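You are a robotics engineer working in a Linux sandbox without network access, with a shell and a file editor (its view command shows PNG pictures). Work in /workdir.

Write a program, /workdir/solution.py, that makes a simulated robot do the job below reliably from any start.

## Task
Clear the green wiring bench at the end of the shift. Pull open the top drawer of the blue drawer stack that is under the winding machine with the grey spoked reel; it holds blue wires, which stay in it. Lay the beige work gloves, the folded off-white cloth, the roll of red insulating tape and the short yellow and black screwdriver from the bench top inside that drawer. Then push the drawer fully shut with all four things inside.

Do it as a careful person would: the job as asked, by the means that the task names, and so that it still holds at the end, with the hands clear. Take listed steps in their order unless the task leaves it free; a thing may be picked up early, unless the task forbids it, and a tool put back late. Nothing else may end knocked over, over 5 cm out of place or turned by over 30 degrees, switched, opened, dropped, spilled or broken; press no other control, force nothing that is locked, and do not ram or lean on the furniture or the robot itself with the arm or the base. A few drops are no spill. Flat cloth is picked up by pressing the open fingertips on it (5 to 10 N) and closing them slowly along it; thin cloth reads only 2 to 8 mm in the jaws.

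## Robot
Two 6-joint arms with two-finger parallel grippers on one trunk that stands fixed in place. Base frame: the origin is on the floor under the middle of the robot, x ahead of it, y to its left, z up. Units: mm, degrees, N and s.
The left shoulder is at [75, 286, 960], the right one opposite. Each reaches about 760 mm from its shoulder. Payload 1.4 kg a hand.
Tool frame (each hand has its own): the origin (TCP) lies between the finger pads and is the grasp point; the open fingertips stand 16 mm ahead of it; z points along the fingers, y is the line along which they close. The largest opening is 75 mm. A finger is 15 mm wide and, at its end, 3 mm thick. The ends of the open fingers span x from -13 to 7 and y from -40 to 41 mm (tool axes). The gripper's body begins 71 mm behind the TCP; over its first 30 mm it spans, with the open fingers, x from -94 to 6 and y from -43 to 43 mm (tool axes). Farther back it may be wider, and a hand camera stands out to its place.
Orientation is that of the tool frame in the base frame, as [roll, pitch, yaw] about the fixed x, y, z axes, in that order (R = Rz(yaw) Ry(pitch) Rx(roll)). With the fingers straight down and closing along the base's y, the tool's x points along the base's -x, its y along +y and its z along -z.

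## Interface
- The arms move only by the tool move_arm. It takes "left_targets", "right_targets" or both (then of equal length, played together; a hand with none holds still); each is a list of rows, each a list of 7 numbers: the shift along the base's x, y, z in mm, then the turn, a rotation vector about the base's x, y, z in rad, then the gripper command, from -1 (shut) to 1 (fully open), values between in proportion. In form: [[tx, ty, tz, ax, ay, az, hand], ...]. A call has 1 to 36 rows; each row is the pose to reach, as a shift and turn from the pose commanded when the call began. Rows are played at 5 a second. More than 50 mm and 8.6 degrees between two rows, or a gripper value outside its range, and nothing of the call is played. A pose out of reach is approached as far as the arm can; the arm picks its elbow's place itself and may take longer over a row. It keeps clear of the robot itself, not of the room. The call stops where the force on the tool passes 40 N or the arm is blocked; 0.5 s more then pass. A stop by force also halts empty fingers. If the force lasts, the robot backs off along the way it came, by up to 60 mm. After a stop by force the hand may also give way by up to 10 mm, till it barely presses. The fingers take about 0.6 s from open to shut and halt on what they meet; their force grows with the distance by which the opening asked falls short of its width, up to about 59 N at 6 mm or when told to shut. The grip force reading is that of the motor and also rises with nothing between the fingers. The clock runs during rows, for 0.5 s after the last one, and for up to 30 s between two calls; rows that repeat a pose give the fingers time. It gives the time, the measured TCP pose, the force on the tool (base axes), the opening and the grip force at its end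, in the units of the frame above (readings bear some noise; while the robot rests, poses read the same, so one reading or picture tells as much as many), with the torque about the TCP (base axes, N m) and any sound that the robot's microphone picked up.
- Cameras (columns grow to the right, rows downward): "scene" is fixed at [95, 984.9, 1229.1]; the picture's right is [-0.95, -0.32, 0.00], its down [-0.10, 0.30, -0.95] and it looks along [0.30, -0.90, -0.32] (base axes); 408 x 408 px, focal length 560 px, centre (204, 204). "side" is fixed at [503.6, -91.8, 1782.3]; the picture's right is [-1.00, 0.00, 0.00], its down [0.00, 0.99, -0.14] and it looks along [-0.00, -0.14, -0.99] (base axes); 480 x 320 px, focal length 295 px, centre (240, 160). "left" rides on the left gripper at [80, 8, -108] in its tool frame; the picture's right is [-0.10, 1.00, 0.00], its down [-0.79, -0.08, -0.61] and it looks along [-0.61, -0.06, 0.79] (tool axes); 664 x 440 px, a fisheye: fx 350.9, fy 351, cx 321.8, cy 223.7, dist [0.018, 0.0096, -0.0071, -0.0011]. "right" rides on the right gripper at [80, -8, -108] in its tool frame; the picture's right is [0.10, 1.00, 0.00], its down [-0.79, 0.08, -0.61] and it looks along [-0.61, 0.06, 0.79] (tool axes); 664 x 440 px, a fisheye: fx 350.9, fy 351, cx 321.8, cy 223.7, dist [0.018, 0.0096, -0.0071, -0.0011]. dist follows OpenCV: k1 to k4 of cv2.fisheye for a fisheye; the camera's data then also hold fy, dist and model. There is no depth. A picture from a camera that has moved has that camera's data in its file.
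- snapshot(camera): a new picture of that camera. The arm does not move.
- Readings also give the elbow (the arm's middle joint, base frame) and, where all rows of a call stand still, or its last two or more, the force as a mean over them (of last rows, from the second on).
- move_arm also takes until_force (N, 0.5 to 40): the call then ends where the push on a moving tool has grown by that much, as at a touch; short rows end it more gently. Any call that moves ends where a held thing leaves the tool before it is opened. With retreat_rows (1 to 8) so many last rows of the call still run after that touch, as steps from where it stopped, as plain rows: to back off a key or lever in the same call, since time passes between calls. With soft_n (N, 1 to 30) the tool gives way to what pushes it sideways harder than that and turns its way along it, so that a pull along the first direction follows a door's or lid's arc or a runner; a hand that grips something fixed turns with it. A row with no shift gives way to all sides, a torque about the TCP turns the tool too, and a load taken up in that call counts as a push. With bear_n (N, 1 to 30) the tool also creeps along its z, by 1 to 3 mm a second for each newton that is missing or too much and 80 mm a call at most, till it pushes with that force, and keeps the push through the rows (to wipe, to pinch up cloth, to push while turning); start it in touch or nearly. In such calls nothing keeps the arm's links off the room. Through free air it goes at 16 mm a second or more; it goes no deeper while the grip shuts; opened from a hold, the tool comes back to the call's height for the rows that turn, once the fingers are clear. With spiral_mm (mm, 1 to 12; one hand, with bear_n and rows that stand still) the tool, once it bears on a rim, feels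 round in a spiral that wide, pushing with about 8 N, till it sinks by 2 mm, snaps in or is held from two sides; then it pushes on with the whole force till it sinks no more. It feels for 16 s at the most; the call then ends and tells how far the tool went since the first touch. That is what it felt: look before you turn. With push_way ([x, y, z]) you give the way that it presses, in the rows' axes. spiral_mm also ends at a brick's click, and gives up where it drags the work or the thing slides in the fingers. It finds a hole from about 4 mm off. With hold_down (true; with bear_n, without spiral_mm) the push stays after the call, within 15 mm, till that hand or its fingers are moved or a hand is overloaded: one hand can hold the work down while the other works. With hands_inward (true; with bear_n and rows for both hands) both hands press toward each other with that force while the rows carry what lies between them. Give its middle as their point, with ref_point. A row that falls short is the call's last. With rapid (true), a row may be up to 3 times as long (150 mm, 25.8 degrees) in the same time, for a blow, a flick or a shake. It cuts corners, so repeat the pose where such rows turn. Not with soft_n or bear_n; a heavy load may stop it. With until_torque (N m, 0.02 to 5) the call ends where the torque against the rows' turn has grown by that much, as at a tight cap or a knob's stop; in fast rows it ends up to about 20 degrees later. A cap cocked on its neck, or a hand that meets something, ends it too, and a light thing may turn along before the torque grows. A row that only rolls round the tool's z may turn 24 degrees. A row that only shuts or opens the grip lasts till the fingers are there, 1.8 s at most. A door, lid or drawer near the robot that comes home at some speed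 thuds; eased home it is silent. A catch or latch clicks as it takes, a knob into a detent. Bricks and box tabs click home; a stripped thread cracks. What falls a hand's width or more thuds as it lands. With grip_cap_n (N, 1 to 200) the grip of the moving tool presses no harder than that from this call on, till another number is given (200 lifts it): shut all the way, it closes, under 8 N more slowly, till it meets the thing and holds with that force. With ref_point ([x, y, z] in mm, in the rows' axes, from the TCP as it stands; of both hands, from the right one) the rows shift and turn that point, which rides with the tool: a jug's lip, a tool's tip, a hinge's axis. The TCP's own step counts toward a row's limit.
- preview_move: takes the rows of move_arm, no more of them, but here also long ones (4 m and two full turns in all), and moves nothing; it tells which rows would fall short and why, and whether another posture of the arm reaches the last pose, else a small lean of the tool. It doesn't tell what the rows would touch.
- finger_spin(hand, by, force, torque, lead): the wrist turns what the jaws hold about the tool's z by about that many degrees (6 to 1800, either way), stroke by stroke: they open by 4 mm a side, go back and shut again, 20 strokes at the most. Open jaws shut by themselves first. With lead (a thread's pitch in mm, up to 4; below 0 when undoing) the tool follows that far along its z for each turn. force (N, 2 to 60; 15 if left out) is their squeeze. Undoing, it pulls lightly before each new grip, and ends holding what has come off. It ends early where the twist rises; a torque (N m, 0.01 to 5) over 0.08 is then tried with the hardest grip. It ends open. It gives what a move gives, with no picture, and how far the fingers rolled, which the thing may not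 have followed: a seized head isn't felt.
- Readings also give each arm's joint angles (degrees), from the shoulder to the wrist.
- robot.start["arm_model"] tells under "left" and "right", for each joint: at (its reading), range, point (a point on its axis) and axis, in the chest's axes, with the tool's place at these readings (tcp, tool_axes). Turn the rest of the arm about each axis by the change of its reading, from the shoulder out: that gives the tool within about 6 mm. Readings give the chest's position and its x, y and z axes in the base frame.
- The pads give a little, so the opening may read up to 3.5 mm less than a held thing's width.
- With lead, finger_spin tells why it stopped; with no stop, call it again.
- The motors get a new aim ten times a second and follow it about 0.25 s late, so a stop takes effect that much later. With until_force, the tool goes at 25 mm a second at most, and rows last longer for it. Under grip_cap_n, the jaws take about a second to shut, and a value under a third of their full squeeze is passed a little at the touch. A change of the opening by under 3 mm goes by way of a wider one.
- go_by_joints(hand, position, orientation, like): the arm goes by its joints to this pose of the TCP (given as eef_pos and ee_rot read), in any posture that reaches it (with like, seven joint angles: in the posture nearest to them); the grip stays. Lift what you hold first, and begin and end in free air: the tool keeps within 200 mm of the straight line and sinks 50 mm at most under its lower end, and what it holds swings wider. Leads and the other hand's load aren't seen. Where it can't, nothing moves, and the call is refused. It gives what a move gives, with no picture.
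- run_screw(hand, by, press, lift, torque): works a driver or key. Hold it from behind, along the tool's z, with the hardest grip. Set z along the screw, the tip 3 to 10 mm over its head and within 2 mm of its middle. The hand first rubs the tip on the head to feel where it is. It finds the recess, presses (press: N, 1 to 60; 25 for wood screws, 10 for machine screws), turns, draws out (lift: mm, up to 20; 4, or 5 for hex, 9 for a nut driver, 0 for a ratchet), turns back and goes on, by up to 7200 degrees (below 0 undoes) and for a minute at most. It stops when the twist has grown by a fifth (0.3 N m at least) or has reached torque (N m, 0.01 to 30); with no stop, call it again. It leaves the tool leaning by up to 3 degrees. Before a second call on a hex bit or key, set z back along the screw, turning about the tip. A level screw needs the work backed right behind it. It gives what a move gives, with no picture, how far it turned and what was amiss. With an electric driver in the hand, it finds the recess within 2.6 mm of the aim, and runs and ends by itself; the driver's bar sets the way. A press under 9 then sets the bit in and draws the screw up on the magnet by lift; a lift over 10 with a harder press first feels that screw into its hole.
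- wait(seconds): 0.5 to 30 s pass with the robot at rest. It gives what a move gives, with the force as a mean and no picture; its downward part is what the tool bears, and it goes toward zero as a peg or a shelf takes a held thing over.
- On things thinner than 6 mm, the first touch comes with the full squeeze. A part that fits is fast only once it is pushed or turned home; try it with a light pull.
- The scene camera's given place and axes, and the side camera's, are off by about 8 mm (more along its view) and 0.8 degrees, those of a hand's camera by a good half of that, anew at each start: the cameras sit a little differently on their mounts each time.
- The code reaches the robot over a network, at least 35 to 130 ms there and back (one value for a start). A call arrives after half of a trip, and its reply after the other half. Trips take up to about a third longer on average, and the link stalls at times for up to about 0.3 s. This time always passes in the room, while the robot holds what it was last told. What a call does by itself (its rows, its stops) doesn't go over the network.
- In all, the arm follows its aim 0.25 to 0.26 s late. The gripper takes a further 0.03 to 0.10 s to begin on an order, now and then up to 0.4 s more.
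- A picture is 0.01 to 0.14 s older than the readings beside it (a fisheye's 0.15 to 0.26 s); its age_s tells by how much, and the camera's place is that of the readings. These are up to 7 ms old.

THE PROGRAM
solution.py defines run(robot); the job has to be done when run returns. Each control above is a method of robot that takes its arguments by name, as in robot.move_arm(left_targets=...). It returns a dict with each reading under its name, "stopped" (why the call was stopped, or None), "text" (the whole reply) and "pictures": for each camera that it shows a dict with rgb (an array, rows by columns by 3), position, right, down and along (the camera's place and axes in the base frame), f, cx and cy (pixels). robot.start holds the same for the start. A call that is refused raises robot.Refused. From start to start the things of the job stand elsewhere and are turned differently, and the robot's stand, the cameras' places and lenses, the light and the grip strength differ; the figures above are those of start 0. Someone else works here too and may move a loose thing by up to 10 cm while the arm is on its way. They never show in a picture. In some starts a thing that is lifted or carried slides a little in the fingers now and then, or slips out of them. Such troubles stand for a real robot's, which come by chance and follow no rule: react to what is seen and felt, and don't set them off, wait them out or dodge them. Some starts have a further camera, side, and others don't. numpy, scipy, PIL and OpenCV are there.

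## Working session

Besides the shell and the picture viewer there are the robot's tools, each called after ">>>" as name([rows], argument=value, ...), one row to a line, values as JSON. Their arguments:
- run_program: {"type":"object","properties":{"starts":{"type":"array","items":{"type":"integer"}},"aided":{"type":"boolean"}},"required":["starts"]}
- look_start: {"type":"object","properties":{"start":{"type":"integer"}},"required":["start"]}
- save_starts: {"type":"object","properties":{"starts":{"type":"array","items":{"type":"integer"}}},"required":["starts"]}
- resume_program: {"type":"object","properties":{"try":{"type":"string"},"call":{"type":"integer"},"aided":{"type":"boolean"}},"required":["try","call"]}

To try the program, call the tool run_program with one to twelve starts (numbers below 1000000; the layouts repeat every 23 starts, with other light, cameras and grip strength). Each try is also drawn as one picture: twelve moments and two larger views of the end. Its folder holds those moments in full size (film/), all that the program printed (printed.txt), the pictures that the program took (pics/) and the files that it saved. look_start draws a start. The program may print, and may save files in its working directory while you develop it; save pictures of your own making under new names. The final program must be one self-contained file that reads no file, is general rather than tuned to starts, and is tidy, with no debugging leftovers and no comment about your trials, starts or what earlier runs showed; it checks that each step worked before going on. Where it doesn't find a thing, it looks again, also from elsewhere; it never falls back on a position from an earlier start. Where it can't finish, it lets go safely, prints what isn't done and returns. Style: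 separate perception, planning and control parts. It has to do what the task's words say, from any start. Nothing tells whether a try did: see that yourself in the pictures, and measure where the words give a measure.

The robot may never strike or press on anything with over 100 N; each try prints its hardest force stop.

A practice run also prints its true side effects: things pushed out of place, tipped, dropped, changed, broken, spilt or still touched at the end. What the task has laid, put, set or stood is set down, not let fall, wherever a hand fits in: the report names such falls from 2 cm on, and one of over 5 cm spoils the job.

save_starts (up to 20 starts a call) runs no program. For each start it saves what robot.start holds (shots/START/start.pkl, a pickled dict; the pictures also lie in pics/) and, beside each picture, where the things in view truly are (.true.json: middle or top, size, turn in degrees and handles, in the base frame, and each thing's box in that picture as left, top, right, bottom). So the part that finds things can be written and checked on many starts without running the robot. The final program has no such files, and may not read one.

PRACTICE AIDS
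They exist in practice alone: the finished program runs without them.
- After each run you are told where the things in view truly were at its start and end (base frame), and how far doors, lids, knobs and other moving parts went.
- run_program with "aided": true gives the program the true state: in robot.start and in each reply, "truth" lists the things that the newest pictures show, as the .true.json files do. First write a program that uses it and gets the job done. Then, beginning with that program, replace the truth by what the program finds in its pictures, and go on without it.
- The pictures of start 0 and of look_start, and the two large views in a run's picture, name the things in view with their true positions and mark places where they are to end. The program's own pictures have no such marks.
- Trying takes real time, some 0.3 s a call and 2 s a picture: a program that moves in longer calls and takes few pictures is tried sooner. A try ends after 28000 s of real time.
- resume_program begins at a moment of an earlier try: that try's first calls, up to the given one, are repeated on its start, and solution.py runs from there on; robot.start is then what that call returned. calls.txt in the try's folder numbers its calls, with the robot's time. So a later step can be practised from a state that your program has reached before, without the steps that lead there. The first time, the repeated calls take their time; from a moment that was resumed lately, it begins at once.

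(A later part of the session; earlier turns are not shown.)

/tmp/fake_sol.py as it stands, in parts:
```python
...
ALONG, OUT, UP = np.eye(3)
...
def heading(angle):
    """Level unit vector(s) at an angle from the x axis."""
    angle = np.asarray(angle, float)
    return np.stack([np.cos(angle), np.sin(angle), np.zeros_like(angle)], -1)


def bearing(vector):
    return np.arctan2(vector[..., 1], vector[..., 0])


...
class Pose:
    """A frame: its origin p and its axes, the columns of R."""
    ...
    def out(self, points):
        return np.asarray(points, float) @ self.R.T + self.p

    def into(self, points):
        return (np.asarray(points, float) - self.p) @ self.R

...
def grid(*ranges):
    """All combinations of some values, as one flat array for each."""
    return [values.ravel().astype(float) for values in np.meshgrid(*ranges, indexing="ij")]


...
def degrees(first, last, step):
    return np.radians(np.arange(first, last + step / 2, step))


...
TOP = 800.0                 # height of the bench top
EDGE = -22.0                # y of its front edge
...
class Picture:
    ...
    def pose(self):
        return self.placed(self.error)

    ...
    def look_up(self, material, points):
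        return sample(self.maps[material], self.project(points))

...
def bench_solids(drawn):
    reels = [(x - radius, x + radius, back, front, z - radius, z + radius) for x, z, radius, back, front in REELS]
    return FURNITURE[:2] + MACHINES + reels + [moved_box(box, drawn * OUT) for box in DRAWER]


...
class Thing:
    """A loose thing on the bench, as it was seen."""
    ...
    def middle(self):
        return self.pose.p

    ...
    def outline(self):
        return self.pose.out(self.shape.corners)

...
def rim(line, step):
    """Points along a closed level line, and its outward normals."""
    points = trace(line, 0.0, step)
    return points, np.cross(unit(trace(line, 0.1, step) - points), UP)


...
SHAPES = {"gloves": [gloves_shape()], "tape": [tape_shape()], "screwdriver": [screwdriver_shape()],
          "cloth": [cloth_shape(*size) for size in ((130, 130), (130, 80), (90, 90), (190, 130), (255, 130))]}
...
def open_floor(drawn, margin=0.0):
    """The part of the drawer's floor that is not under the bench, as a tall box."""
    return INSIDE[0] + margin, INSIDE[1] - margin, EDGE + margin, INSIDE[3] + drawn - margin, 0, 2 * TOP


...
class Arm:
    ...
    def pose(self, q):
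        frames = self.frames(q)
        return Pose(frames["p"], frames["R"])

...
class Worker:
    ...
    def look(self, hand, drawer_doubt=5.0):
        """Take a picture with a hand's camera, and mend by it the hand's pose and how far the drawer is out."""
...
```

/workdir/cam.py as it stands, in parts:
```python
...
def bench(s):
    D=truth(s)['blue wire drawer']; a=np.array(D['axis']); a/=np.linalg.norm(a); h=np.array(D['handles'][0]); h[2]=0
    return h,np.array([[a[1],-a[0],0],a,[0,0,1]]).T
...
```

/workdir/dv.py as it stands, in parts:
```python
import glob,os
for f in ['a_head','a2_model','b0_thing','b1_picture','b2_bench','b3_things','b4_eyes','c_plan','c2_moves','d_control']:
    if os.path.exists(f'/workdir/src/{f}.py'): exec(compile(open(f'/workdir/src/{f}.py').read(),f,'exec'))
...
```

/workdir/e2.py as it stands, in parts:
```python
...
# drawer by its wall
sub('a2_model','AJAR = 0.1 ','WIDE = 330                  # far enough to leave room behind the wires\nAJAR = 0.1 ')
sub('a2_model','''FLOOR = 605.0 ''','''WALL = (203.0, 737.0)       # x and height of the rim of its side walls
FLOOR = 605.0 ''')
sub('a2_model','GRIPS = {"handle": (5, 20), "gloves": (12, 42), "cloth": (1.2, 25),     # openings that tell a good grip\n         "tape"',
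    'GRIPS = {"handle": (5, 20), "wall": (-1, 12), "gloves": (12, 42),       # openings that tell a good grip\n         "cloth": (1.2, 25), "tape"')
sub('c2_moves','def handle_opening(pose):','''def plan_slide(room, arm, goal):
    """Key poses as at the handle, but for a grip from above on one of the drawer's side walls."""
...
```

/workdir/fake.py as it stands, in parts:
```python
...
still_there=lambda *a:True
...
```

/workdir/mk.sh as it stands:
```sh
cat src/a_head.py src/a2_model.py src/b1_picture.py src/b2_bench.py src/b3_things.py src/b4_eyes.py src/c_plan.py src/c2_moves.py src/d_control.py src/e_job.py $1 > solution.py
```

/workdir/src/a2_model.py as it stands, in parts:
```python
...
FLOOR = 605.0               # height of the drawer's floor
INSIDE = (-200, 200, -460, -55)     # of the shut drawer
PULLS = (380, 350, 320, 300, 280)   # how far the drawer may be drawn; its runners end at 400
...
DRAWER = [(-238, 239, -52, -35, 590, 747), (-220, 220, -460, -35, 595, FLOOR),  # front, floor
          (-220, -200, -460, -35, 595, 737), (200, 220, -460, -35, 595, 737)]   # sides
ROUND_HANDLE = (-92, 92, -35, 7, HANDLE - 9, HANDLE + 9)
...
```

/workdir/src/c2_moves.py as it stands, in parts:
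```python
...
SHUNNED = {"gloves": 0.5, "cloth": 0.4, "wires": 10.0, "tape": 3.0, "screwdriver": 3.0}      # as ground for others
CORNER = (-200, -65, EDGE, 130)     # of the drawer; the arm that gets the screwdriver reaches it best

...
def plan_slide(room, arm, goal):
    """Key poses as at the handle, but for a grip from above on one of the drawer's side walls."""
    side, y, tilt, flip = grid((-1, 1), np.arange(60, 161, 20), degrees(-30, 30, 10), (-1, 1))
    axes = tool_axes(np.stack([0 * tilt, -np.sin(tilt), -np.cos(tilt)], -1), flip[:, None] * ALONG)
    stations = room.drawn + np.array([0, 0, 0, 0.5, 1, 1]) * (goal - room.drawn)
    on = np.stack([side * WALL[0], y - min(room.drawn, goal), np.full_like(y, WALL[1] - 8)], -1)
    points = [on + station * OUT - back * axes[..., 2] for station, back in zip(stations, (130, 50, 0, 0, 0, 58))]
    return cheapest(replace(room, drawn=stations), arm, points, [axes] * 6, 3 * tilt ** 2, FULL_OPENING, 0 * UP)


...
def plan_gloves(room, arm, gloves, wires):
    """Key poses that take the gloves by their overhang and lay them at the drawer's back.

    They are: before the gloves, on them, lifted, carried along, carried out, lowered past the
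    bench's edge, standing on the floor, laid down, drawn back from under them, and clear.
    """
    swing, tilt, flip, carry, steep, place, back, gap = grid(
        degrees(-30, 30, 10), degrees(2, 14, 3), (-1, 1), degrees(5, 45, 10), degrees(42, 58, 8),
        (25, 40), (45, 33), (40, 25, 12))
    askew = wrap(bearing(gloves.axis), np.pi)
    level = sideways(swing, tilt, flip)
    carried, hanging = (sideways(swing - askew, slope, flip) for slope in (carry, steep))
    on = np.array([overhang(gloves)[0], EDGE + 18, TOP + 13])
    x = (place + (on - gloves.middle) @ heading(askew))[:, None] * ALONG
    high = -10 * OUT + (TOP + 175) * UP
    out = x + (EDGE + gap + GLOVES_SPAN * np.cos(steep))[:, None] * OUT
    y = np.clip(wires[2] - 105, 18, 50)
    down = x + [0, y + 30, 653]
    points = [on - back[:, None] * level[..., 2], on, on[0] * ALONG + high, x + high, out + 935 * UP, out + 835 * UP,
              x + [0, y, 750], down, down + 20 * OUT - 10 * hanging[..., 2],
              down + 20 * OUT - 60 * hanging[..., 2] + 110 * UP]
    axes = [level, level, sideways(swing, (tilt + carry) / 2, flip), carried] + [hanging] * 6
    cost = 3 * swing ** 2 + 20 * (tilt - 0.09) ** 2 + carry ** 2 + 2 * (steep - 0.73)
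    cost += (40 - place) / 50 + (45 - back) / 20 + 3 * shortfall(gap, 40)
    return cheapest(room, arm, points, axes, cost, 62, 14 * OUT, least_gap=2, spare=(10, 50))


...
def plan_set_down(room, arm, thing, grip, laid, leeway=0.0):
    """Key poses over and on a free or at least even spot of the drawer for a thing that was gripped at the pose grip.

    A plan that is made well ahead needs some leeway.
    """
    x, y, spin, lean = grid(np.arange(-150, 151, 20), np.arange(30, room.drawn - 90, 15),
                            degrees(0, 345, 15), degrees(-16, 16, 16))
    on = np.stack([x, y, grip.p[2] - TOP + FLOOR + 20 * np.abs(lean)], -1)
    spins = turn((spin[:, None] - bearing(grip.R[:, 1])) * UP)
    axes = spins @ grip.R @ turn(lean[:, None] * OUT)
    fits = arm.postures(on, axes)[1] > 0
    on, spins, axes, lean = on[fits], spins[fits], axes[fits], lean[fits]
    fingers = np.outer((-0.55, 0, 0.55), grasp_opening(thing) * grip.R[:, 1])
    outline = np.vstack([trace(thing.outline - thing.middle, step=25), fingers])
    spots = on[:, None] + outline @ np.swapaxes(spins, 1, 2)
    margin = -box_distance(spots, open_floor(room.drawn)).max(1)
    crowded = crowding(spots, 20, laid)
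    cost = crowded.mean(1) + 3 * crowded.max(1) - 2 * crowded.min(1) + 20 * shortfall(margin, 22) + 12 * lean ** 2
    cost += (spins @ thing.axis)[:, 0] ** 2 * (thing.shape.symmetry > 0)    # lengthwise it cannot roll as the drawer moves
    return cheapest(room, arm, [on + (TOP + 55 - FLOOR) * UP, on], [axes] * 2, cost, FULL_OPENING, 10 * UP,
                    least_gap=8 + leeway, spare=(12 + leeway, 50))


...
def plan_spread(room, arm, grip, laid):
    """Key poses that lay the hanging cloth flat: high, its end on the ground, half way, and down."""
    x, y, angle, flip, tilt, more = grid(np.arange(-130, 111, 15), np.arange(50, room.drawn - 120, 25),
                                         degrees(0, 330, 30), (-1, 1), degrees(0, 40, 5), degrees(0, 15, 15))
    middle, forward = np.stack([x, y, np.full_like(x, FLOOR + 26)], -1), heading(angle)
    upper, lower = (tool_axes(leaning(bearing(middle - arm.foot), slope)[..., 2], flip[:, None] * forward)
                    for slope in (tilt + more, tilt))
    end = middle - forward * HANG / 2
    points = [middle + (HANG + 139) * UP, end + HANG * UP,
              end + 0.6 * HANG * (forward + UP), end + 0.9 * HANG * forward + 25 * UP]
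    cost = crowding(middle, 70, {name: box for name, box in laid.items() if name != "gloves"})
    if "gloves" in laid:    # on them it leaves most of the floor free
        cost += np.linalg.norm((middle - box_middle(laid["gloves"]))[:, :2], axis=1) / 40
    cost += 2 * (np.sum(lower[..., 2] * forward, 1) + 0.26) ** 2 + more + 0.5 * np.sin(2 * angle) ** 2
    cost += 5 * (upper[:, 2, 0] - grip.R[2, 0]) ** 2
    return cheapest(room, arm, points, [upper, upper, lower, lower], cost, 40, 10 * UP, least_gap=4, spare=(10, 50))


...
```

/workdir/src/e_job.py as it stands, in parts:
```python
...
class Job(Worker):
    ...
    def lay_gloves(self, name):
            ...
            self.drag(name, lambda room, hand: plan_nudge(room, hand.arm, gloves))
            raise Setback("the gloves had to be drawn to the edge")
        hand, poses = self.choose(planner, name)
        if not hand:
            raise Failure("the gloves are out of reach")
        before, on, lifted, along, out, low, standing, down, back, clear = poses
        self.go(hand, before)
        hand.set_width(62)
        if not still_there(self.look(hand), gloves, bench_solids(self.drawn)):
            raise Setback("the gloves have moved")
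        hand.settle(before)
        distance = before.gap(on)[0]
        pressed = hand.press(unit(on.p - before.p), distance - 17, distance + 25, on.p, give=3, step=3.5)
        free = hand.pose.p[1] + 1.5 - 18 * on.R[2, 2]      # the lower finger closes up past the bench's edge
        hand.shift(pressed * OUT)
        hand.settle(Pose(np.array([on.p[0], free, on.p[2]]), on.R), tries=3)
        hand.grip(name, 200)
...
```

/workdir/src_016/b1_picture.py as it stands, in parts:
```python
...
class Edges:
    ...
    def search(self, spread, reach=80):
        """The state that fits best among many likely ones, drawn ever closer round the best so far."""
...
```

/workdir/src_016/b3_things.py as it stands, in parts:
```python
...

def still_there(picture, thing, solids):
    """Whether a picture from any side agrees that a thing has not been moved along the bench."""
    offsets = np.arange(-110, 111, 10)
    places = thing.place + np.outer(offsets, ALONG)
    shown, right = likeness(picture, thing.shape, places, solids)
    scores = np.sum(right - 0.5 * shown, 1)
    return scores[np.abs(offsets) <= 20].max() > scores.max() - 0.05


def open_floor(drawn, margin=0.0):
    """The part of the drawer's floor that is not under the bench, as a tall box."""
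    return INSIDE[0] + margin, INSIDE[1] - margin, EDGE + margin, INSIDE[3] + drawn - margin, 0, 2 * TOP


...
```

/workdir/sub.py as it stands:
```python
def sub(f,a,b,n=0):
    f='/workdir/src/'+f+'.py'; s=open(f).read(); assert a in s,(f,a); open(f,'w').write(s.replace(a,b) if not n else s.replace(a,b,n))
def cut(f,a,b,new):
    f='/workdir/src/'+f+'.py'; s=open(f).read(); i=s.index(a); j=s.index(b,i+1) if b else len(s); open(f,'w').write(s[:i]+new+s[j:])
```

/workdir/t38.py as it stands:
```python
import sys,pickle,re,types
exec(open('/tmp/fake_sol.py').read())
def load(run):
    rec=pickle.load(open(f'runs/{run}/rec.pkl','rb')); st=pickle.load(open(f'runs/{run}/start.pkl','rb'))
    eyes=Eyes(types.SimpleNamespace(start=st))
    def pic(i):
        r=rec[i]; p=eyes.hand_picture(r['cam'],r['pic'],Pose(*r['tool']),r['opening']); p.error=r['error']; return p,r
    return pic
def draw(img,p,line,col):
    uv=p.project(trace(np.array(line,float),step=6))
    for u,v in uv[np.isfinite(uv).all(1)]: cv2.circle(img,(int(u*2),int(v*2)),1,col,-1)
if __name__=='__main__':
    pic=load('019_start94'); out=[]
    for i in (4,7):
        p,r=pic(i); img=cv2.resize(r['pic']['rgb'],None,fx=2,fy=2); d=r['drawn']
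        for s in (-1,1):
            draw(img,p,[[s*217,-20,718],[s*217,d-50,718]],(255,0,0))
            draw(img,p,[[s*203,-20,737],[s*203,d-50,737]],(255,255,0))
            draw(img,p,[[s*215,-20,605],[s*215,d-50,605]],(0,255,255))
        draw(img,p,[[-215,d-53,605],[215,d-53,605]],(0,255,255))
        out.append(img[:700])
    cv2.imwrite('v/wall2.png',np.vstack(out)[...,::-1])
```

View /workdir/v/wall2.png

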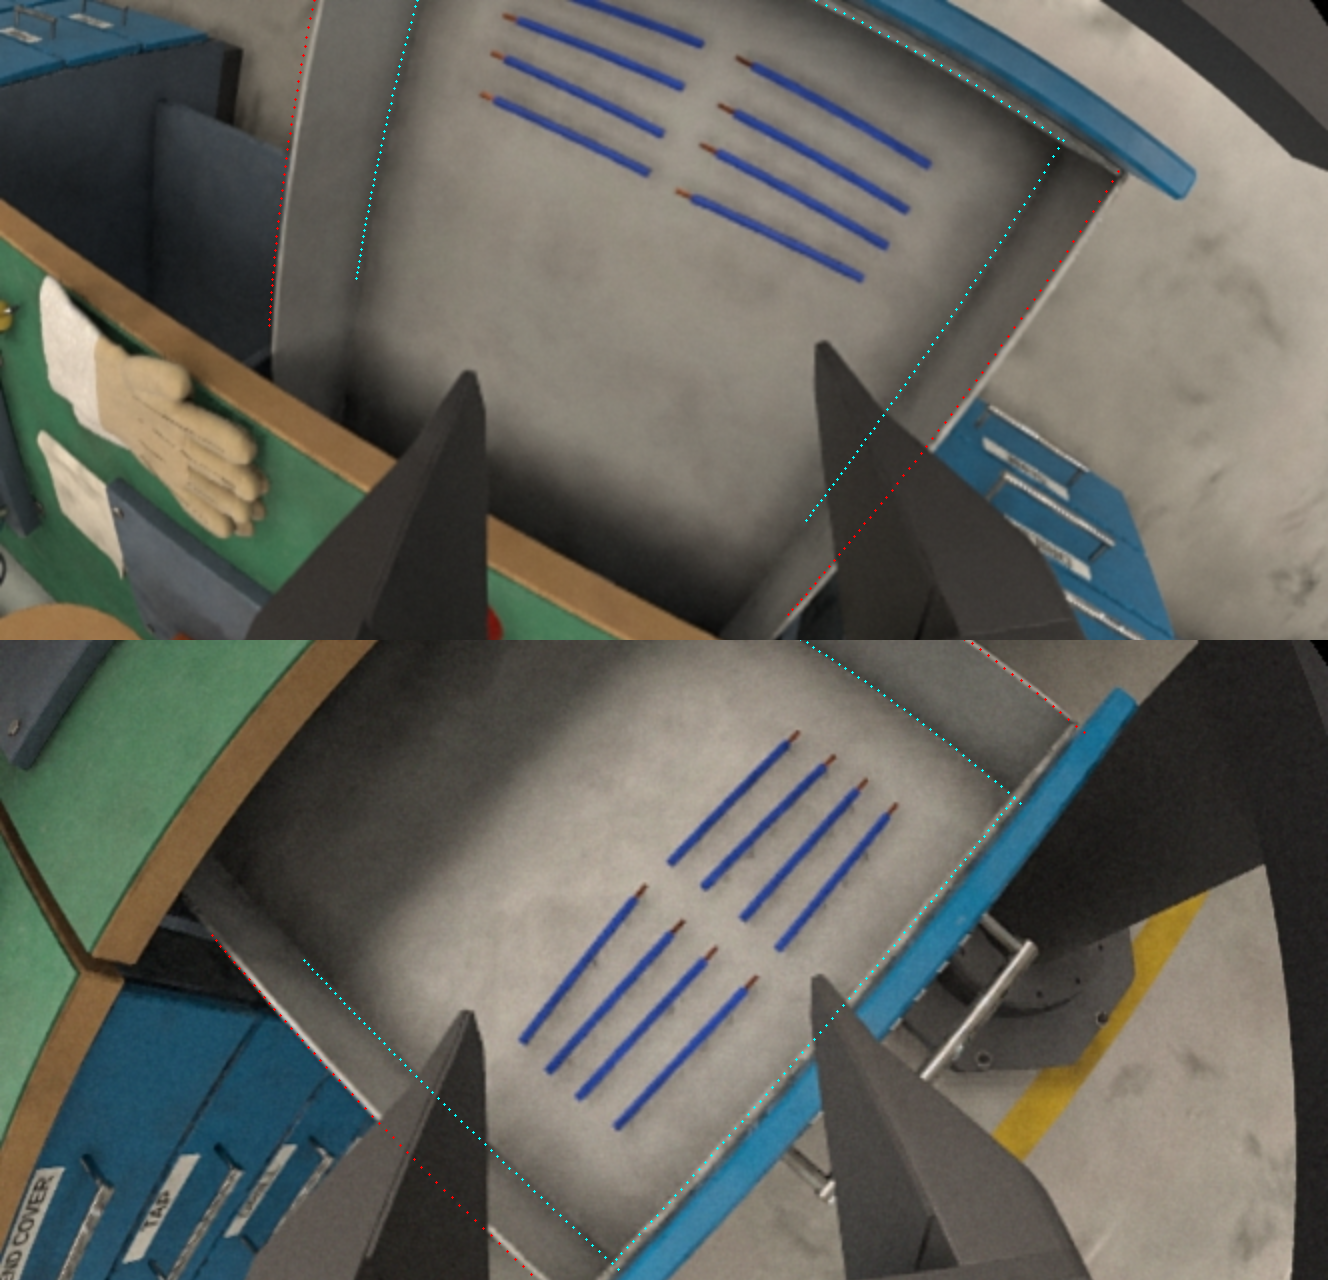

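View /workdir/v/a.png

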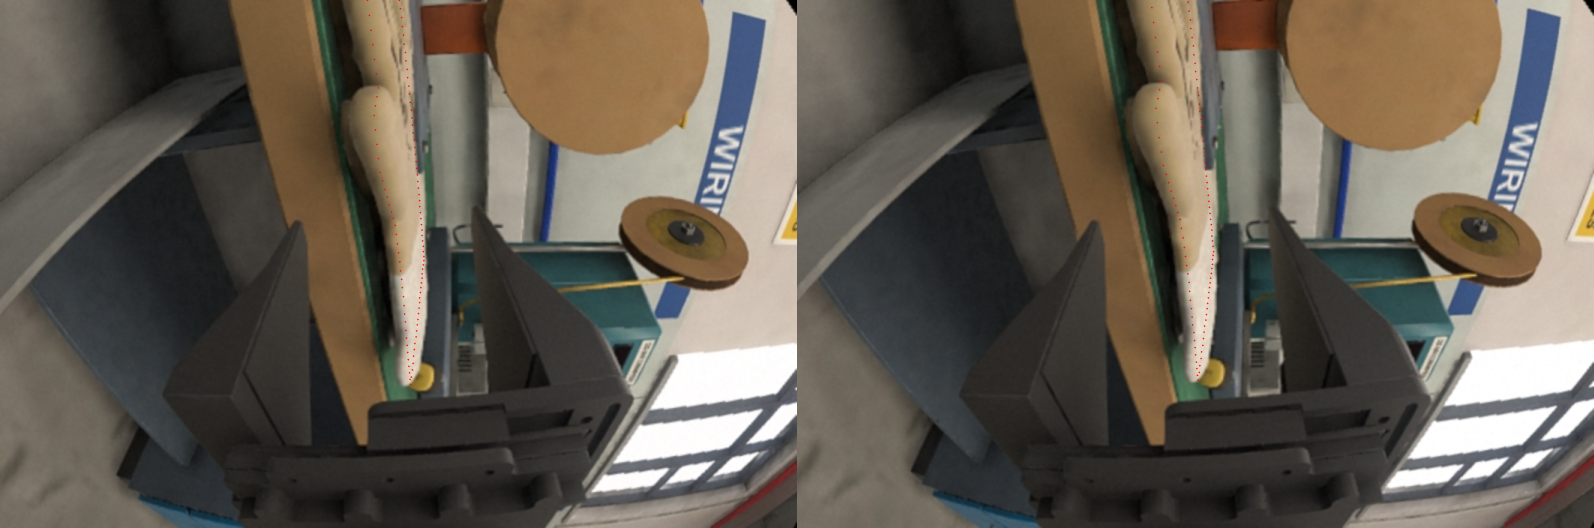

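```bash
cd /workdir; cat > t40.py <<'E'
exec(open('t38.py').read().split("if __name__")[0])
import os
def profile(picture,thing):
    offsets=np.arange(-110,111,10)
    line=np.vstack([thing.outline,thing.outline[:1]]); points,normals=rim(line,8)
    points=(points-3*normals)[normals[:,1]>0.5]
    cuff=thing.pose.into(points)[:,0]<-50
    spots=points+offsets[:,None,None,None]*ALONG+np.arange(4,29,4)[:,None,None]*UP
    beige,white=(picture.look_up(m,spots).mean(1) for m in ('beige','white'))
    return offsets,np.nanmean((beige-white)*np.where(cuff,-1,1),1),np.isfinite(beige).mean(1)
np.set_printoptions(precision=2)
for run in sorted(os.listdir('runs')):
    if not os.path.exists(f'runs/{run}/rec.pkl') or run<'013': continue
    L=open(f'runs/{run}/log.txt').read()
    ids=[(int(m[1]),m[2]) for m in re.finditer(r'look (\d+) .*\n +still (\w+)',L)]
    if not ids: continue
    pic=load(run)
    for i,res in ids:
        p,r=pic(i); th=Thing(Pose(*r['things']['gloves']),SHAPES['gloves'][0])
        o,s,n=profile(p,th)
        print(run,res[0],r['cam'][0],o[np.nanargmax(s)],'%.2f'%np.nanmax(s),(100*s[::2]).round().astype(int),'%.2f'%n[11])
E
python t40.py 2>&1 | sed 's/  */ /g'
```

```text
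013_start12 T l -40 0.37 [14 19 30 29 37 30 34 29 16 6 0 -7] 0.69
013_start15 T l -40 0.39 [22 30 28 38 36 38 37 22 12 5 0 -8] 0.69
013_start2 T l 10 0.35 [ 5 16 19 30 29 31 35 24 13 7 -2 -10] 0.76
013_start23 T l 10 0.39 [ 5 25 33 35 32 29 39 22 12 1 -8 -18] 0.76
013_start30 T l 10 0.38 [ 5 14 20 25 30 35 38 27 16 7 0 -7] 0.72
013_start6 T l -40 0.31 [ 8 19 18 27 25 24 30 21 14 3 -4 -12] 0.72
014_start48 T l 10 0.33 [ 0 4 15 22 26 28 33 26 15 7 -6 -11] 0.79
014_start49 T l -100 0.37 [ 31 21 25 25 30 33 27 23 15 9 -2 -10] 0.69
014_start52 T l -40 0.28 [ 7 14 12 27 23 26 28 21 15 4 -1 -11] 0.72
014_start58 T l 10 0.36 [ 21 26 19 31 32 31 36 23 10 -1 -5 -10] 0.69
014_start66 T l 10 0.46 [28 29 29 32 33 40 46 25 10 -2 -2 -1] 0.72
015_start47 T l -40 0.32 [ 5 22 23 32 30 23 20 14 8 -2 -8 -18] 0.76
015_start51 T l -40 0.36 [ 20 31 25 32 24 28 33 17 6 -7 -13 -17] 0.62
015_start53 T l 10 0.39 [ 9 14 15 21 20 29 39 19 13 3 -8 -13] 0.72
015_start55 T l -40 0.34 [ 14 21 31 31 33 21 14 7 0 -8 -11 -17] 0.72
015_start56 F l 110 0.01 [ 0 -4 -6 -8 -5 -4 -2 -1 0 0 -1 1] 0.66
015_start56 T l 110 0.02 [ -7 -9 -16 -17 -16 -13 -9 -5 -2 0 -1 2] 0.66
015_start56 F l 100 0.02 [ 0 1 -5 0 0 -3 -3 -2 -1 1 1 1] 0.66
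015_start56 F l 10 0.07 [0 1 1 3 3 6 7 6 5 5 4 4] 0.66
015_start56 T l -60 0.04 [ 0 0 4 4 1 -1 -2 -1 -1 -1 1 1] 0.66
015_start56 F l -110 0.07 [7 3 3 3 3 3 2 1 0 1 0 0] 0.66
015_start56 F l 90 0.01 [ 0 -5 -8 -5 -2 -3 -2 -1 -2 0 1 0] 0.66
015_start56 F l -50 0.05 [ 1 0 2 5 2 3 4 4 2 2 0 -1] 0.66
015_start56 T l -60 0.08 [ 1 3 4 6 4 4 1 2 0 -1 0 1] 0.69
015_start57 T l -40 0.34 [ 7 14 19 32 32 29 28 23 13 3 0 -14] 0.72
015_start59 T l 10 0.38 [ 9 9 12 19 22 26 38 13 3 -4 -5 -8] 0.72
015_start61 T l -30 0.30 [14 19 23 25 30 24 29 24 13 4 -3 -7] 0.72
015_start64 T l -50 0.31 [ 4 21 30 31 25 25 30 21 10 -2 -7 -16] 0.72
015_start65 T l 0 0.44 [ 32 33 39 42 39 42 38 25 13 4 -4 -10] 0.66
015_start72 T l 10 0.43 [ 16 22 23 27 26 32 43 35 23 4 -1 -13] 0.72
016_start51 T l -60 0.43 [ 29 39 36 36 41 37 32 23 12 4 -2 -12] 0.66
016_start55 T l -60 0.30 [ 5 20 28 26 27 19 16 7 1 -6 -9 -18] 0.72
016_start56 T l 0 0.42 [34 37 38 32 39 35 40 28 13 10 4 -8] 0.66
016_start77 T l 10 0.56 [ 20 10 19 30 39 52 56 44 34 12 -3 -20] 0.79
016_start94 T l 0 0.28 [ 2 7 8 20 24 19 27 18 13 5 -4 -11] 0.72
016_start95 T l 10 0.59 [ 32 32 38 44 46 55 59 50 31 19 4 -11] 0.72
019_start107 T l 20 0.51 [-36 -30 -30 -7 21 36 50 45 38 25 9 0] 0.86
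019_start56 T l -20 0.44 [24 30 36 36 40 33 38 28 15 8 5 -7] 0.66
019_start94 F l 10 0.45 [-38 -35 -34 -12 18 34 45 42 37 25 9 -2] 0.90
019_start94 F l 10 0.45 [-37 -36 -32 -10 14 34 45 41 34 28 9 -6] 0.90
019_start94 T l 10 0.45 [-39 -37 -30 -7 16 34 45 39 33 26 15 2] 0.90
```

```bash
cd /workdir; cat > t41.py <<'E'
import re,os,numpy as np
for run in sorted(os.listdir('runs')):
    f=f'runs/{run}/log.txt'
    if not os.path.exists(f): continue
    last={}; out=[]; ctx=''; touched=set()
    for l in open(f):
        if l.startswith('== '): ctx=l.split()[1]+l.split()[2]
        if l.startswith('-- drag'): touched.add(l.split()[2])
        m=re.match(r'\s+look \d+ #(\d+) (.) at \[(.*?)\]',l)
        if m: at=(m[1],np.array(m[3].split(),float))
        if 'grip ' in l: touched.add(l.split()[1])
        if 'sight' in l:
            for m in re.finditer(r'(\w+) \((-?\d+) (-?\d+) -?\d+\) e\((-?\d+) (-?\d+)',l):
                p=np.array([int(m[2])-int(m[4]),int(m[3])-int(m[5])]); n=m[1]
                ref=last.get(n,({'gloves':np.array([-257,-73]),'cloth':np.array([-420,-299])}.get(n,p),'0'))
                if np.linalg.norm(p-ref[0])>8 and n not in touched: out.append(f"{n} {ref[0]}->{p} between #{ref[1]} and #{at[0]} in {ctx} dist {np.linalg.norm(at[1]-[*ref[0],800]):.0f}")
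                last[n]=(p,at[0])
    if out: print(run,out)
E
python t41.py
```

```text
014_start58 ['screwdriver [-513  -99]->[-483 -174] between #164 and #168 in screwdriver#161 dist 47']
015_start56 ['gloves [-258  -73]->[-263  -59] between #27 and #34 in gloves#32 dist 342', 'gloves [-263  -59]->[-269  -75] between #34 and #61 in gloves#58 dist 346', 'gloves [-270  -70]->[-277  -96] between #75 and #91 in gloves#89 dist 342']
015_start72 ['screwdriver [-477 -126]->[-519  -84] between #115 and #122 in screwdriver#112 dist 213']
016_start94 ['tape [ 22 -79]->[ 104 -114] between #59 and #65 in tape#57 dist 275']
019_start56 ['screwdriver [-489  -85]->[-477 -161] between #143 and #146 in screwdriver#140 dist 55']
```

```bash
cd /workdir; cat > t42.py <<'E'
exec(open('t38.py').read().split("if __name__")[0])
rows=[]
for run in ('016_start55','015_start47','016_start95'):
    L=open(f'runs/{run}/log.txt').read(); i=int(re.search(r'look (\d+) .*\n +still (\w+)',L)[1])
    p,r=load(run)(i); img=cv2.resize(r['pic']['rgb'],None,fx=2,fy=2); th=Thing(Pose(*r['things']['gloves']),SHAPES['gloves'][0])
    draw(img,p,np.vstack([th.outline,th.outline[:1]])+19*UP,(255,0,0))
    m=np.stack([np.nan_to_num(p.maps[k],nan=.3) for k in ('beige','white','wood')],-1); m=cv2.resize((m*255).astype(np.uint8),img.shape[1::-1])
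    rows.append(np.hstack([img[:,350:950],m[:,350:950]]))
cv2.imwrite('v/a.png',cv2.resize(np.hstack(rows),None,fx=.5,fy=.5,interpolation=cv2.INTER_AREA)[...,::-1])
E
python t42.py; grep -n "beige" src/b1_picture.py
```

```text
59:        beige = ramp(warmth, 0.15, 0.23) * ramp(warmth, 0.52, 0.44) * ramp(red, -0.02, 0.04) * ramp(blue, -0.07, -0.11)
62:            "green": green, "grey": plain, "white": white, "beige": beige,
63:            "pale": np.maximum(white, beige), "ground": np.maximum(green, 0.7 * white),
```

View /workdir/v/a.png

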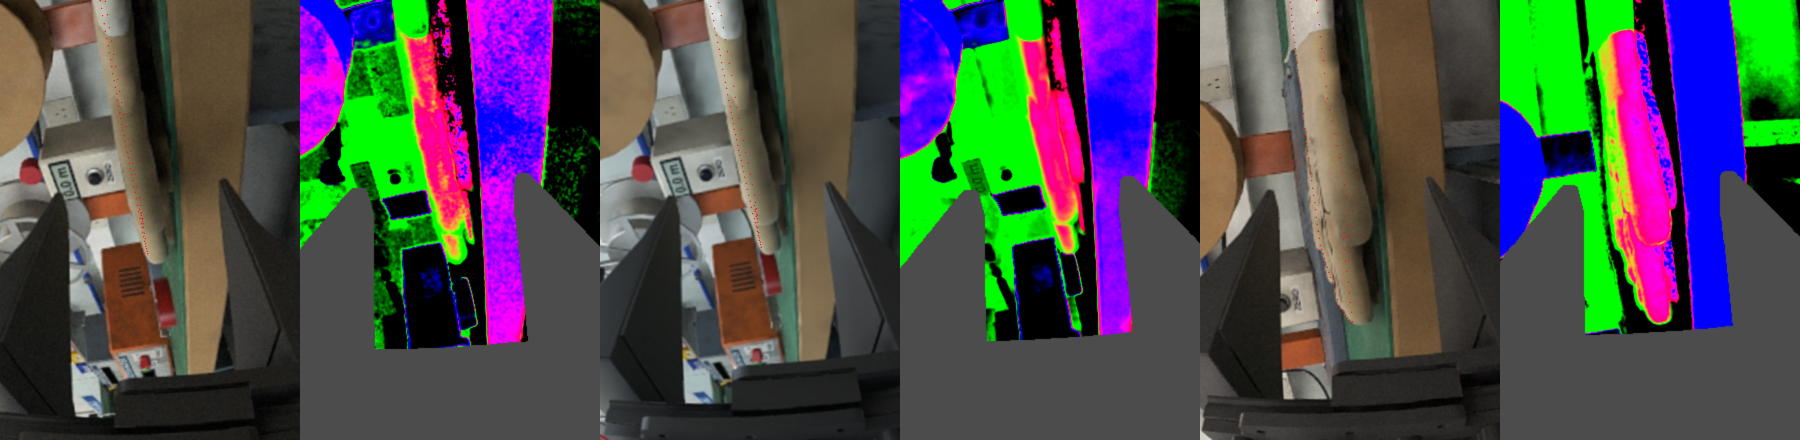

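```bash
cd /workdir; python - <<'E'
s=open('t40.py').read()
i=s.index('def profile'); j=s.index('np.set_print')
s=s[:i]+'''def profile(picture,gloves):
    eye, (material, _, points, _) = picture.pose.p, gloves.shape.parts[0]
    angles, offsets = degrees(-165, -15, 1), np.arange(-110, 111, 10)
    line = eye * [1, 1, 0] + heading(angles) * ((gloves.middle[1] + 30 - eye[1]) / np.sin(angles))[:, None]
    shown = picture.look_up(material, line + (TOP + np.arange(10, 23, 4))[:, None, None] * UP).max(0)
    spans = bearing(gloves.pose.out(points) + offsets[:, None, None] * ALONG - eye)
    covered = (angles > spans.min(1, keepdims=True)) & (angles < spans.max(1, keepdims=True))
    scores = covered @ np.nan_to_num(2 * shown - 1)
    return offsets,scores/100,np.full(23,np.isfinite(shown).mean())
'''+s[j:]
open('t40.py','w').write(s)
E
python t40.py 2>&1 | sed 's/  */ /g'
```

```text
013_start12 T l 40 0.32 [ 8 13 17 22 25 29 31 32 30 24 19 14] 0.34
013_start15 T l 40 0.32 [ 9 14 19 23 27 30 32 31 30 24 18 14] 0.34
013_start2 T l 40 0.33 [ 6 12 16 20 24 27 29 32 33 27 22 17] 0.36
013_start23 T l 40 0.31 [ 5 10 14 18 22 25 26 30 29 23 19 15] 0.34
013_start30 T l 10 0.39 [ 9 15 20 25 29 34 39 31 25 21 17 13] 0.35
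013_start6 T l 40 0.30 [ 6 12 16 20 24 27 27 29 28 24 18 14] 0.38
014_start48 T l 50 0.30 [ 2 8 12 16 19 22 26 28 30 25 20 15] 0.36
014_start49 T l 0 0.47 [16 22 27 33 38 44 42 34 29 25 21 17] 0.36
014_start52 T l 30 0.27 [ 5 10 14 18 22 25 25 27 26 20 18 15] 0.33
014_start58 T l 40 0.33 [ 8 13 18 22 26 29 32 33 30 25 20 16] 0.34
014_start66 T l 20 0.40 [ 6 12 17 22 26 30 36 38 32 25 19 16] 0.37
015_start47 T l 40 0.32 [ 8 13 18 21 25 28 30 32 30 24 20 18] 0.36
015_start51 T l 10 0.42 [10 16 22 27 31 35 42 36 30 25 21 17] 0.36
015_start53 T l 10 0.35 [ 6 11 17 22 26 32 35 31 25 21 17 14] 0.35
015_start55 T l 30 0.34 [10 15 20 24 27 29 31 34 31 25 20 15] 0.38
015_start56 F l -110 -0.17 [-17 -24 -30 -35 -39 -42 -45 -44 -41 -36 -32 -29] 0.33
015_start56 T l -110 -0.18 [-18 -25 -32 -36 -40 -43 -45 -43 -38 -34 -30 -26] 0.33
015_start56 F l -110 -0.16 [-16 -22 -28 -33 -38 -40 -44 -44 -42 -38 -34 -30] 0.33
015_start56 F l -110 -0.13 [-13 -19 -25 -30 -34 -38 -41 -40 -38 -35 -31 -28] 0.33
015_start56 T l -110 -0.13 [-13 -19 -24 -28 -33 -37 -40 -40 -38 -36 -34 -31] 0.33
015_start56 F l -110 0.09 [ 9 7 2 -3 -7 -11 -14 -18 -21 -22 -22 -22] 0.33
015_start56 F l -110 -0.17 [-17 -24 -29 -34 -38 -42 -46 -45 -42 -38 -34 -30] 0.33
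015_start56 F l -80 0.08 [ 7 7 7 7 3 1 -2 -6 -10 -14 -15 -16] 0.33
015_start56 T l -90 0.00 [ -2 0 -3 -6 -10 -14 -17 -18 -21 -22 -21 -22] 0.33
015_start57 T l 40 0.30 [ 8 13 18 22 25 29 29 29 28 22 18 12] 0.34
015_start59 T l 20 0.38 [ 6 12 17 22 26 32 36 34 28 23 19 15] 0.37
015_start61 T l 30 0.34 [12 18 23 27 30 33 32 34 30 24 18 14] 0.38
015_start64 T l 40 0.33 [ 8 14 19 23 27 30 31 32 30 25 19 15] 0.38
015_start65 T l 0 0.38 [14 19 25 29 33 37 36 34 28 22 17 13] 0.35
015_start72 T l 0 0.47 [12 18 23 29 35 44 44 38 33 29 25 21] 0.36
016_start51 T l 10 0.44 [13 19 25 30 35 39 44 38 31 26 22 18] 0.35
016_start55 T l 40 0.33 [ 9 14 19 23 27 29 31 32 31 25 20 15] 0.38
016_start56 T l 10 0.41 [14 19 25 30 35 39 41 34 27 23 19 16] 0.33
016_start77 T l 0 0.43 [ 7 12 17 23 29 39 42 36 32 28 24 20] 0.36
016_start94 T l 50 0.29 [ 3 9 13 17 21 24 26 27 29 23 19 15] 0.33
016_start95 T l 0 0.49 [14 19 25 30 36 43 45 38 32 28 24 20] 0.36
019_start107 T l 0 0.40 [ 2 7 14 23 31 38 38 33 28 22 16 10] 0.36
019_start56 T l 10 0.41 [14 20 25 31 35 39 41 34 27 23 19 16] 0.33
019_start94 F l 0 0.38 [ 5 9 15 23 32 36 36 31 27 21 16 10] 0.34
019_start94 F l 0 0.37 [ 6 9 15 22 31 35 35 31 26 21 15 9] 0.33
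019_start94 T l -10 0.36 [ 5 9 16 24 32 36 34 30 25 20 14 8] 0.33
```

```bash
cd /workdir; sed -i 's/np.arange(10, 23, 4)/np.arange(8, 35, 3)/' t40.py; python t40.py 2>&1 | sed 's/  */ /g' | grep -v 015_start56 | cut -c1-75 | paste - - 
```

```text
013_start12 T l 20 0.38 [13 18 22 27 30 34 36 36 33 27 23 19] 0.34	013_start15 T l 30 0.35 [11 16 21 25 29 32 34 35 32 26 20 16] 0.34
013_start2 T l 40 0.35 [ 9 15 19 23 27 30 32 34 33 27 22 17] 0.36	013_start23 T l 20 0.34 [13 18 22 26 30 33 33 33 30 24 21 17] 0.34
013_start30 T l 10 0.39 [10 16 21 26 30 35 39 31 26 22 18 14] 0.35	013_start6 T l 0 0.38 [16 22 26 30 34 37 38 33 32 28 23 19] 0.38
014_start48 T l 40 0.31 [ 6 12 16 20 23 26 28 30 31 25 20 16] 0.36	014_start49 T l 0 0.42 [16 22 25 28 33 39 37 30 25 21 17 14] 0.32
014_start52 T l 30 0.30 [ 6 11 15 19 23 26 27 30 29 23 20 17] 0.33	014_start58 T l 20 0.35 [10 15 20 24 28 31 34 34 32 27 22 19] 0.34
014_start66 T l 20 0.40 [ 7 13 18 23 27 31 36 38 32 25 20 17] 0.36	015_start47 T l 40 0.36 [ 9 14 19 22 26 29 31 34 35 30 25 22] 0.36
015_start51 T l 10 0.33 [10 16 20 20 22 26 33 27 21 17 13 9] 0.29	015_start53 T l 10 0.36 [ 7 12 18 23 27 33 36 31 25 21 17 14] 0.35
015_start55 T l 10 0.35 [13 18 23 27 30 32 35 32 29 23 19 14] 0.36	015_start57 T l 0 0.32 [10 15 20 24 27 31 31 31 28 22 18 12] 0.34
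015_start59 T l 10 0.32 [ 9 15 17 19 23 28 32 29 23 19 15 11] 0.32	015_start61 T l 30 0.33 [11 17 22 26 29 32 32 33 30 24 18 14] 0.38
015_start64 T l 30 0.36 [13 19 24 28 32 35 36 36 30 25 21 19] 0.38	015_start65 T l 10 0.39 [15 20 26 30 34 38 39 37 30 25 21 18] 0.35
015_start72 T l 0 0.36 [12 18 18 18 24 33 33 27 22 18 14 13] 0.28	016_start51 T l 10 0.44 [14 20 26 31 36 40 44 38 31 26 22 18] 0.35
016_start55 T l 30 0.33 [ 9 14 19 23 27 30 32 33 31 26 21 17] 0.37	016_start56 T l 0 0.41 [14 19 25 30 35 39 41 34 28 24 20 17] 0.32
016_start77 T l 0 0.43 [ 8 13 18 24 30 40 42 36 32 28 24 20] 0.36	016_start94 T l 40 0.30 [ 5 11 15 19 23 26 28 29 29 23 19 15] 0.33
016_start95 T l 0 0.49 [14 19 25 30 36 43 45 38 32 28 24 20] 0.36	019_start107 T l 0 0.40 [ 9 14 21 27 33 39 38 33 28 22 16 10] 0.36
019_start56 T l 0 0.41 [14 20 25 31 35 39 41 34 27 23 19 16] 0.33	019_start94 F l 0 0.37 [ 7 11 15 23 32 35 35 30 26 20 15 9] 0.33
019_start94 F l 0 0.37 [ 6 9 15 22 31 35 35 31 26 21 15 9] 0.33	019_start94 T l -10 0.36 [ 6 10 16 24 32 36 34 30 25 20 14 8] 0.33
```

```bash
cd /workdir; python - <<'E'
from sub import *
cut('b3_things','def still_there(','def open_floor(','''def still_there(picture, gloves):
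    """Whether a picture from the side agrees that the gloves have not been moved along the bench."""
    eye, (material, _, points, _) = picture.pose.p, gloves.shape.parts[0]
    angles, offsets = degrees(-165, -15, 1), np.arange(-110, 111, 10)
    line = eye * [1, 1, 0] + heading(angles) * ((gloves.middle[1] + 30 - eye[1]) / np.sin(angles))[:, None]
    shown = picture.look_up(material, line + (TOP + np.arange(8, 35, 3))[:, None, None] * UP).max(0)
    spans = bearing(gloves.pose.out(points) + offsets[:, None, None] * ALONG - eye)
    covered = (angles > spans.min(1, keepdims=True)) & (angles < spans.max(1, keepdims=True))
    scores = covered @ np.nan_to_num(2 * shown - 1)
    return scores[np.abs(offsets) <= 20].max() > scores.max() - 5


''')
sub('e_job','still_there(self.look(hand), gloves, bench_solids(self.drawn))','still_there(self.look(hand), gloves)')
sub('a2_model','WALL = (203.0, 737.0) ','WALL = (220.0, 714.0) ')
sub('a2_model','INSIDE = (-200, 200, -460, -55)','INSIDE = (-216, 216, -460, -57)')
sub('a2_model','(-220, -200, -460, -35, 595, 737), (200, 220, -460, -35, 595, 737)]','(-226, -214, -460, -35, 595, 718), (214, 226, -460, -35, 595, 718)]')
sub('c2_moves','WALL[1] - 8)','WALL[1] - 10)')
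sub('c2_moves','(130, 50, 0, 0, 0, 58)','(150, 58, 0, 0, 0, 58)')
sub('a2_model','"wall": (-1, 12)','"wall": (1, 12)')
sub('c2_moves','x, y, spin, lean = grid(np.arange(-150, 151, 20)','x, y, spin, lean = grid(np.arange(-170, 171, 20)')
sub('c2_moves','(25, 40), (45, 33), (40, 25, 12))','(35, 55), (45, 33), (40, 25, 12))')
sub('c2_moves','(40 - place) / 50','(55 - place) / 50')
sub('c2_moves','np.arange(-130, 111, 15)','np.arange(-145, 126, 15)')
sub('c2_moves','CORNER = (-200, -65, EDGE, 130)  ','CORNER = (-216, -85, EDGE, 130)  ')
E
python fake.py "[]"; (OMP_NUM_THREADS=1 python fake.py "[2,0,4,12,19]" "{}" x | sed -f f.sed > /tmp/a.txt &  OMP_NUM_THREADS=1 python fake.py "[1,3,6,20]" "{}" x | sed -f f.sed > /tmp/b.txt; wait); cat /tmp/a.txt /tmp/b.txt; grep -h "laid gloves" runs/019*/log.txt
```

```text
2 60s pull 12.0 s173 | pull 13.2 s54 | slide 0.2 s104 | slide 0.6 s38 | gl 0.7 s93 | gl 0.7 s93 | the cloth is out of reach | transfer 2.0 s66 | sd 1.7 s197 [110 60 622.] | transfer 4.5 s36 | sd 2.4 s66 [-110 75 627.] | drag 9.4 s29 | now at [-420 -139 3.1] | pinch 5.2 s27 | spread 2.4 s43 [-56 75 656.] | slide 0.5 s105 | slide 0.9 s39 | dr 4.1 s205 | dr 5.2 s54 | OK | clock 260
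0 20s pull 0.7 s49 | pull 7.7 s47 | gl 1.2 s66 | gl 1.2 s66 | pinch 1.8 s68 | spread 2.9 s45 [-41 100 656.] | drag 3.8 s36 | now at [-86.6 -79.7 0 ] | transfer 4.9 s49 | sd 4.6 s30 [-30 75 622.] | transfer 3.7 s209 | sd 2.7 s40 [-130 75 622.] | dr 0.7 s69 | dr 0.7 s69 | dr 10.6 s44 | OK | clock 213
4 18s pull 1.3 s71 | pull 8.2 s54 | gl 1.1 s45 | gl 1.1 s45 | pinch 1.8 s80 | spread 2.3 s50 [ 4 100 656.] | transfer 4.3 s42 | sd 3.8 s71 [-30 75 622.] | transfer 1.6 s170 | sd 1.5 s52 [-130 105 628.] | dr 1.3 s71 | dr 1.3 s71 | dr 13.6 s21 | OK | clock 201
12 31s pull 0.3 s46 | pull 13.4 s20 | gl 1.4 s59 | gl 1.4 s59 | pinch 1.9 s50 | spread 4.7 s40 [-86 100 656.] | drag 5.1 s38 | now at [-134.1 -86.1 0 ] | drag 1.2 s47 | now at [-174.1 -86.1 0 ] | transfer 9.0 s48 | sd 8.6 s16 [-30 75 628.] | transfer 17.4 s238 | sd 7.8 s30 [-130 30 628.] | dr 0.4 s72 | dr 0.4 s72 | OK | clock 233
19 18s pull 0.7 s49 | pull 7.7 s47 | gl 1.2 s66 | gl 1.2 s66 | pinch 1.8 s68 | spread 2.9 s45 [-41 100 656.] | drag 5.7 s33 | now at [-78.5 -73 0 ] | transfer 5.0 s44 | sd 4.6 s30 [-30 75 622.] | transfer 2.6 s163 | sd 2.3 s40 [-130 60 625.] | dr 0.7 s69 | dr 0.7 s69 | dr 10.6 s44 | OK | clock 215
1 24s pull 0.8 s45 | pull 4.9 s54 | gl 0.8 s46 | gl 0.8 s46 | pinch 2.2 s45 | spread 2.3 s55 [-11 100 656.] | drag 5.6 s31 | now at [ -71.2 -100.7 0 ] | transfer 4.1 s43 | sd 3.6 s48 [-10 75 622.] | transfer 1.6 s187 | sd 1.5 s79 [-110 120 622.] | dr 1.4 s63 | dr 1.4 s63 | dr 5.3 s68 | OK | clock 228
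3 87s pull 5.0 s67 | pull 10.4 s93 | gl 5.7 s53 | gl 5.7 s53 | pinch 2.2 s90 | spread 4.4 s101 [ 73 35 656.] | transfer 3.2 s48 | sd 2.9 s54 [ 30 60 622.] | transfer 2.0 s137 | sd 1.5 s153 [-130 90 622.] | dr 3.0 s67 | dr 3.0 s67 | dr 12.9 s29 | OK | clock 195
6 20s pull 0.6 s48 | pull 4.5 s51 | gl 1.1 s60 | gl 1.1 s60 | pinch 2.7 s36 | spread 3.0 s50 [-56 100 656.] | drag 15.8 s7 | now at [-118 -94.6 0 ] | transfer 6.5 s44 | sd 6.1 s27 [-30 105 622.] | transfer 3.0 s175 | sd 2.2 s43 [-130 75 625.] | dr 1.6 s55 | dr 1.6 s55 | dr 5.2 s51 | OK | clock 217
20 21s pull 2.6 s32 | pull 3.6 s88 | gl 2.0 s32 | gl 2.0 s32 | pinch 3.1 s46 | spread 1.9 s95 [ 50 146 656.] | drag 3.3 s45 | now at [ -7.7 -98.4 0 ] | transfer 3.4 s44 | sd 2.9 s60 [ 50 75 622.] | transfer 1.1 s114 | sd 0.5 s145 [-130 90 625.] | dr 5.4 s32 | dr 5.4 s32 | dr 3.8 s92 | OK | clock 227
   laid gloves [-92. 173. -30. 120.] true [ 39.  38. 632.] tilt 13 [596.0, 669.0]
   laid gloves [-91. 174. -33. 117.] true [ 34.6  29.  632. ] tilt 13 [596.0, 669.0]
   laid gloves [-93. 172. -30. 120.] true [ 40.  30. 632.] tilt 12 [596.0, 669.0]
```

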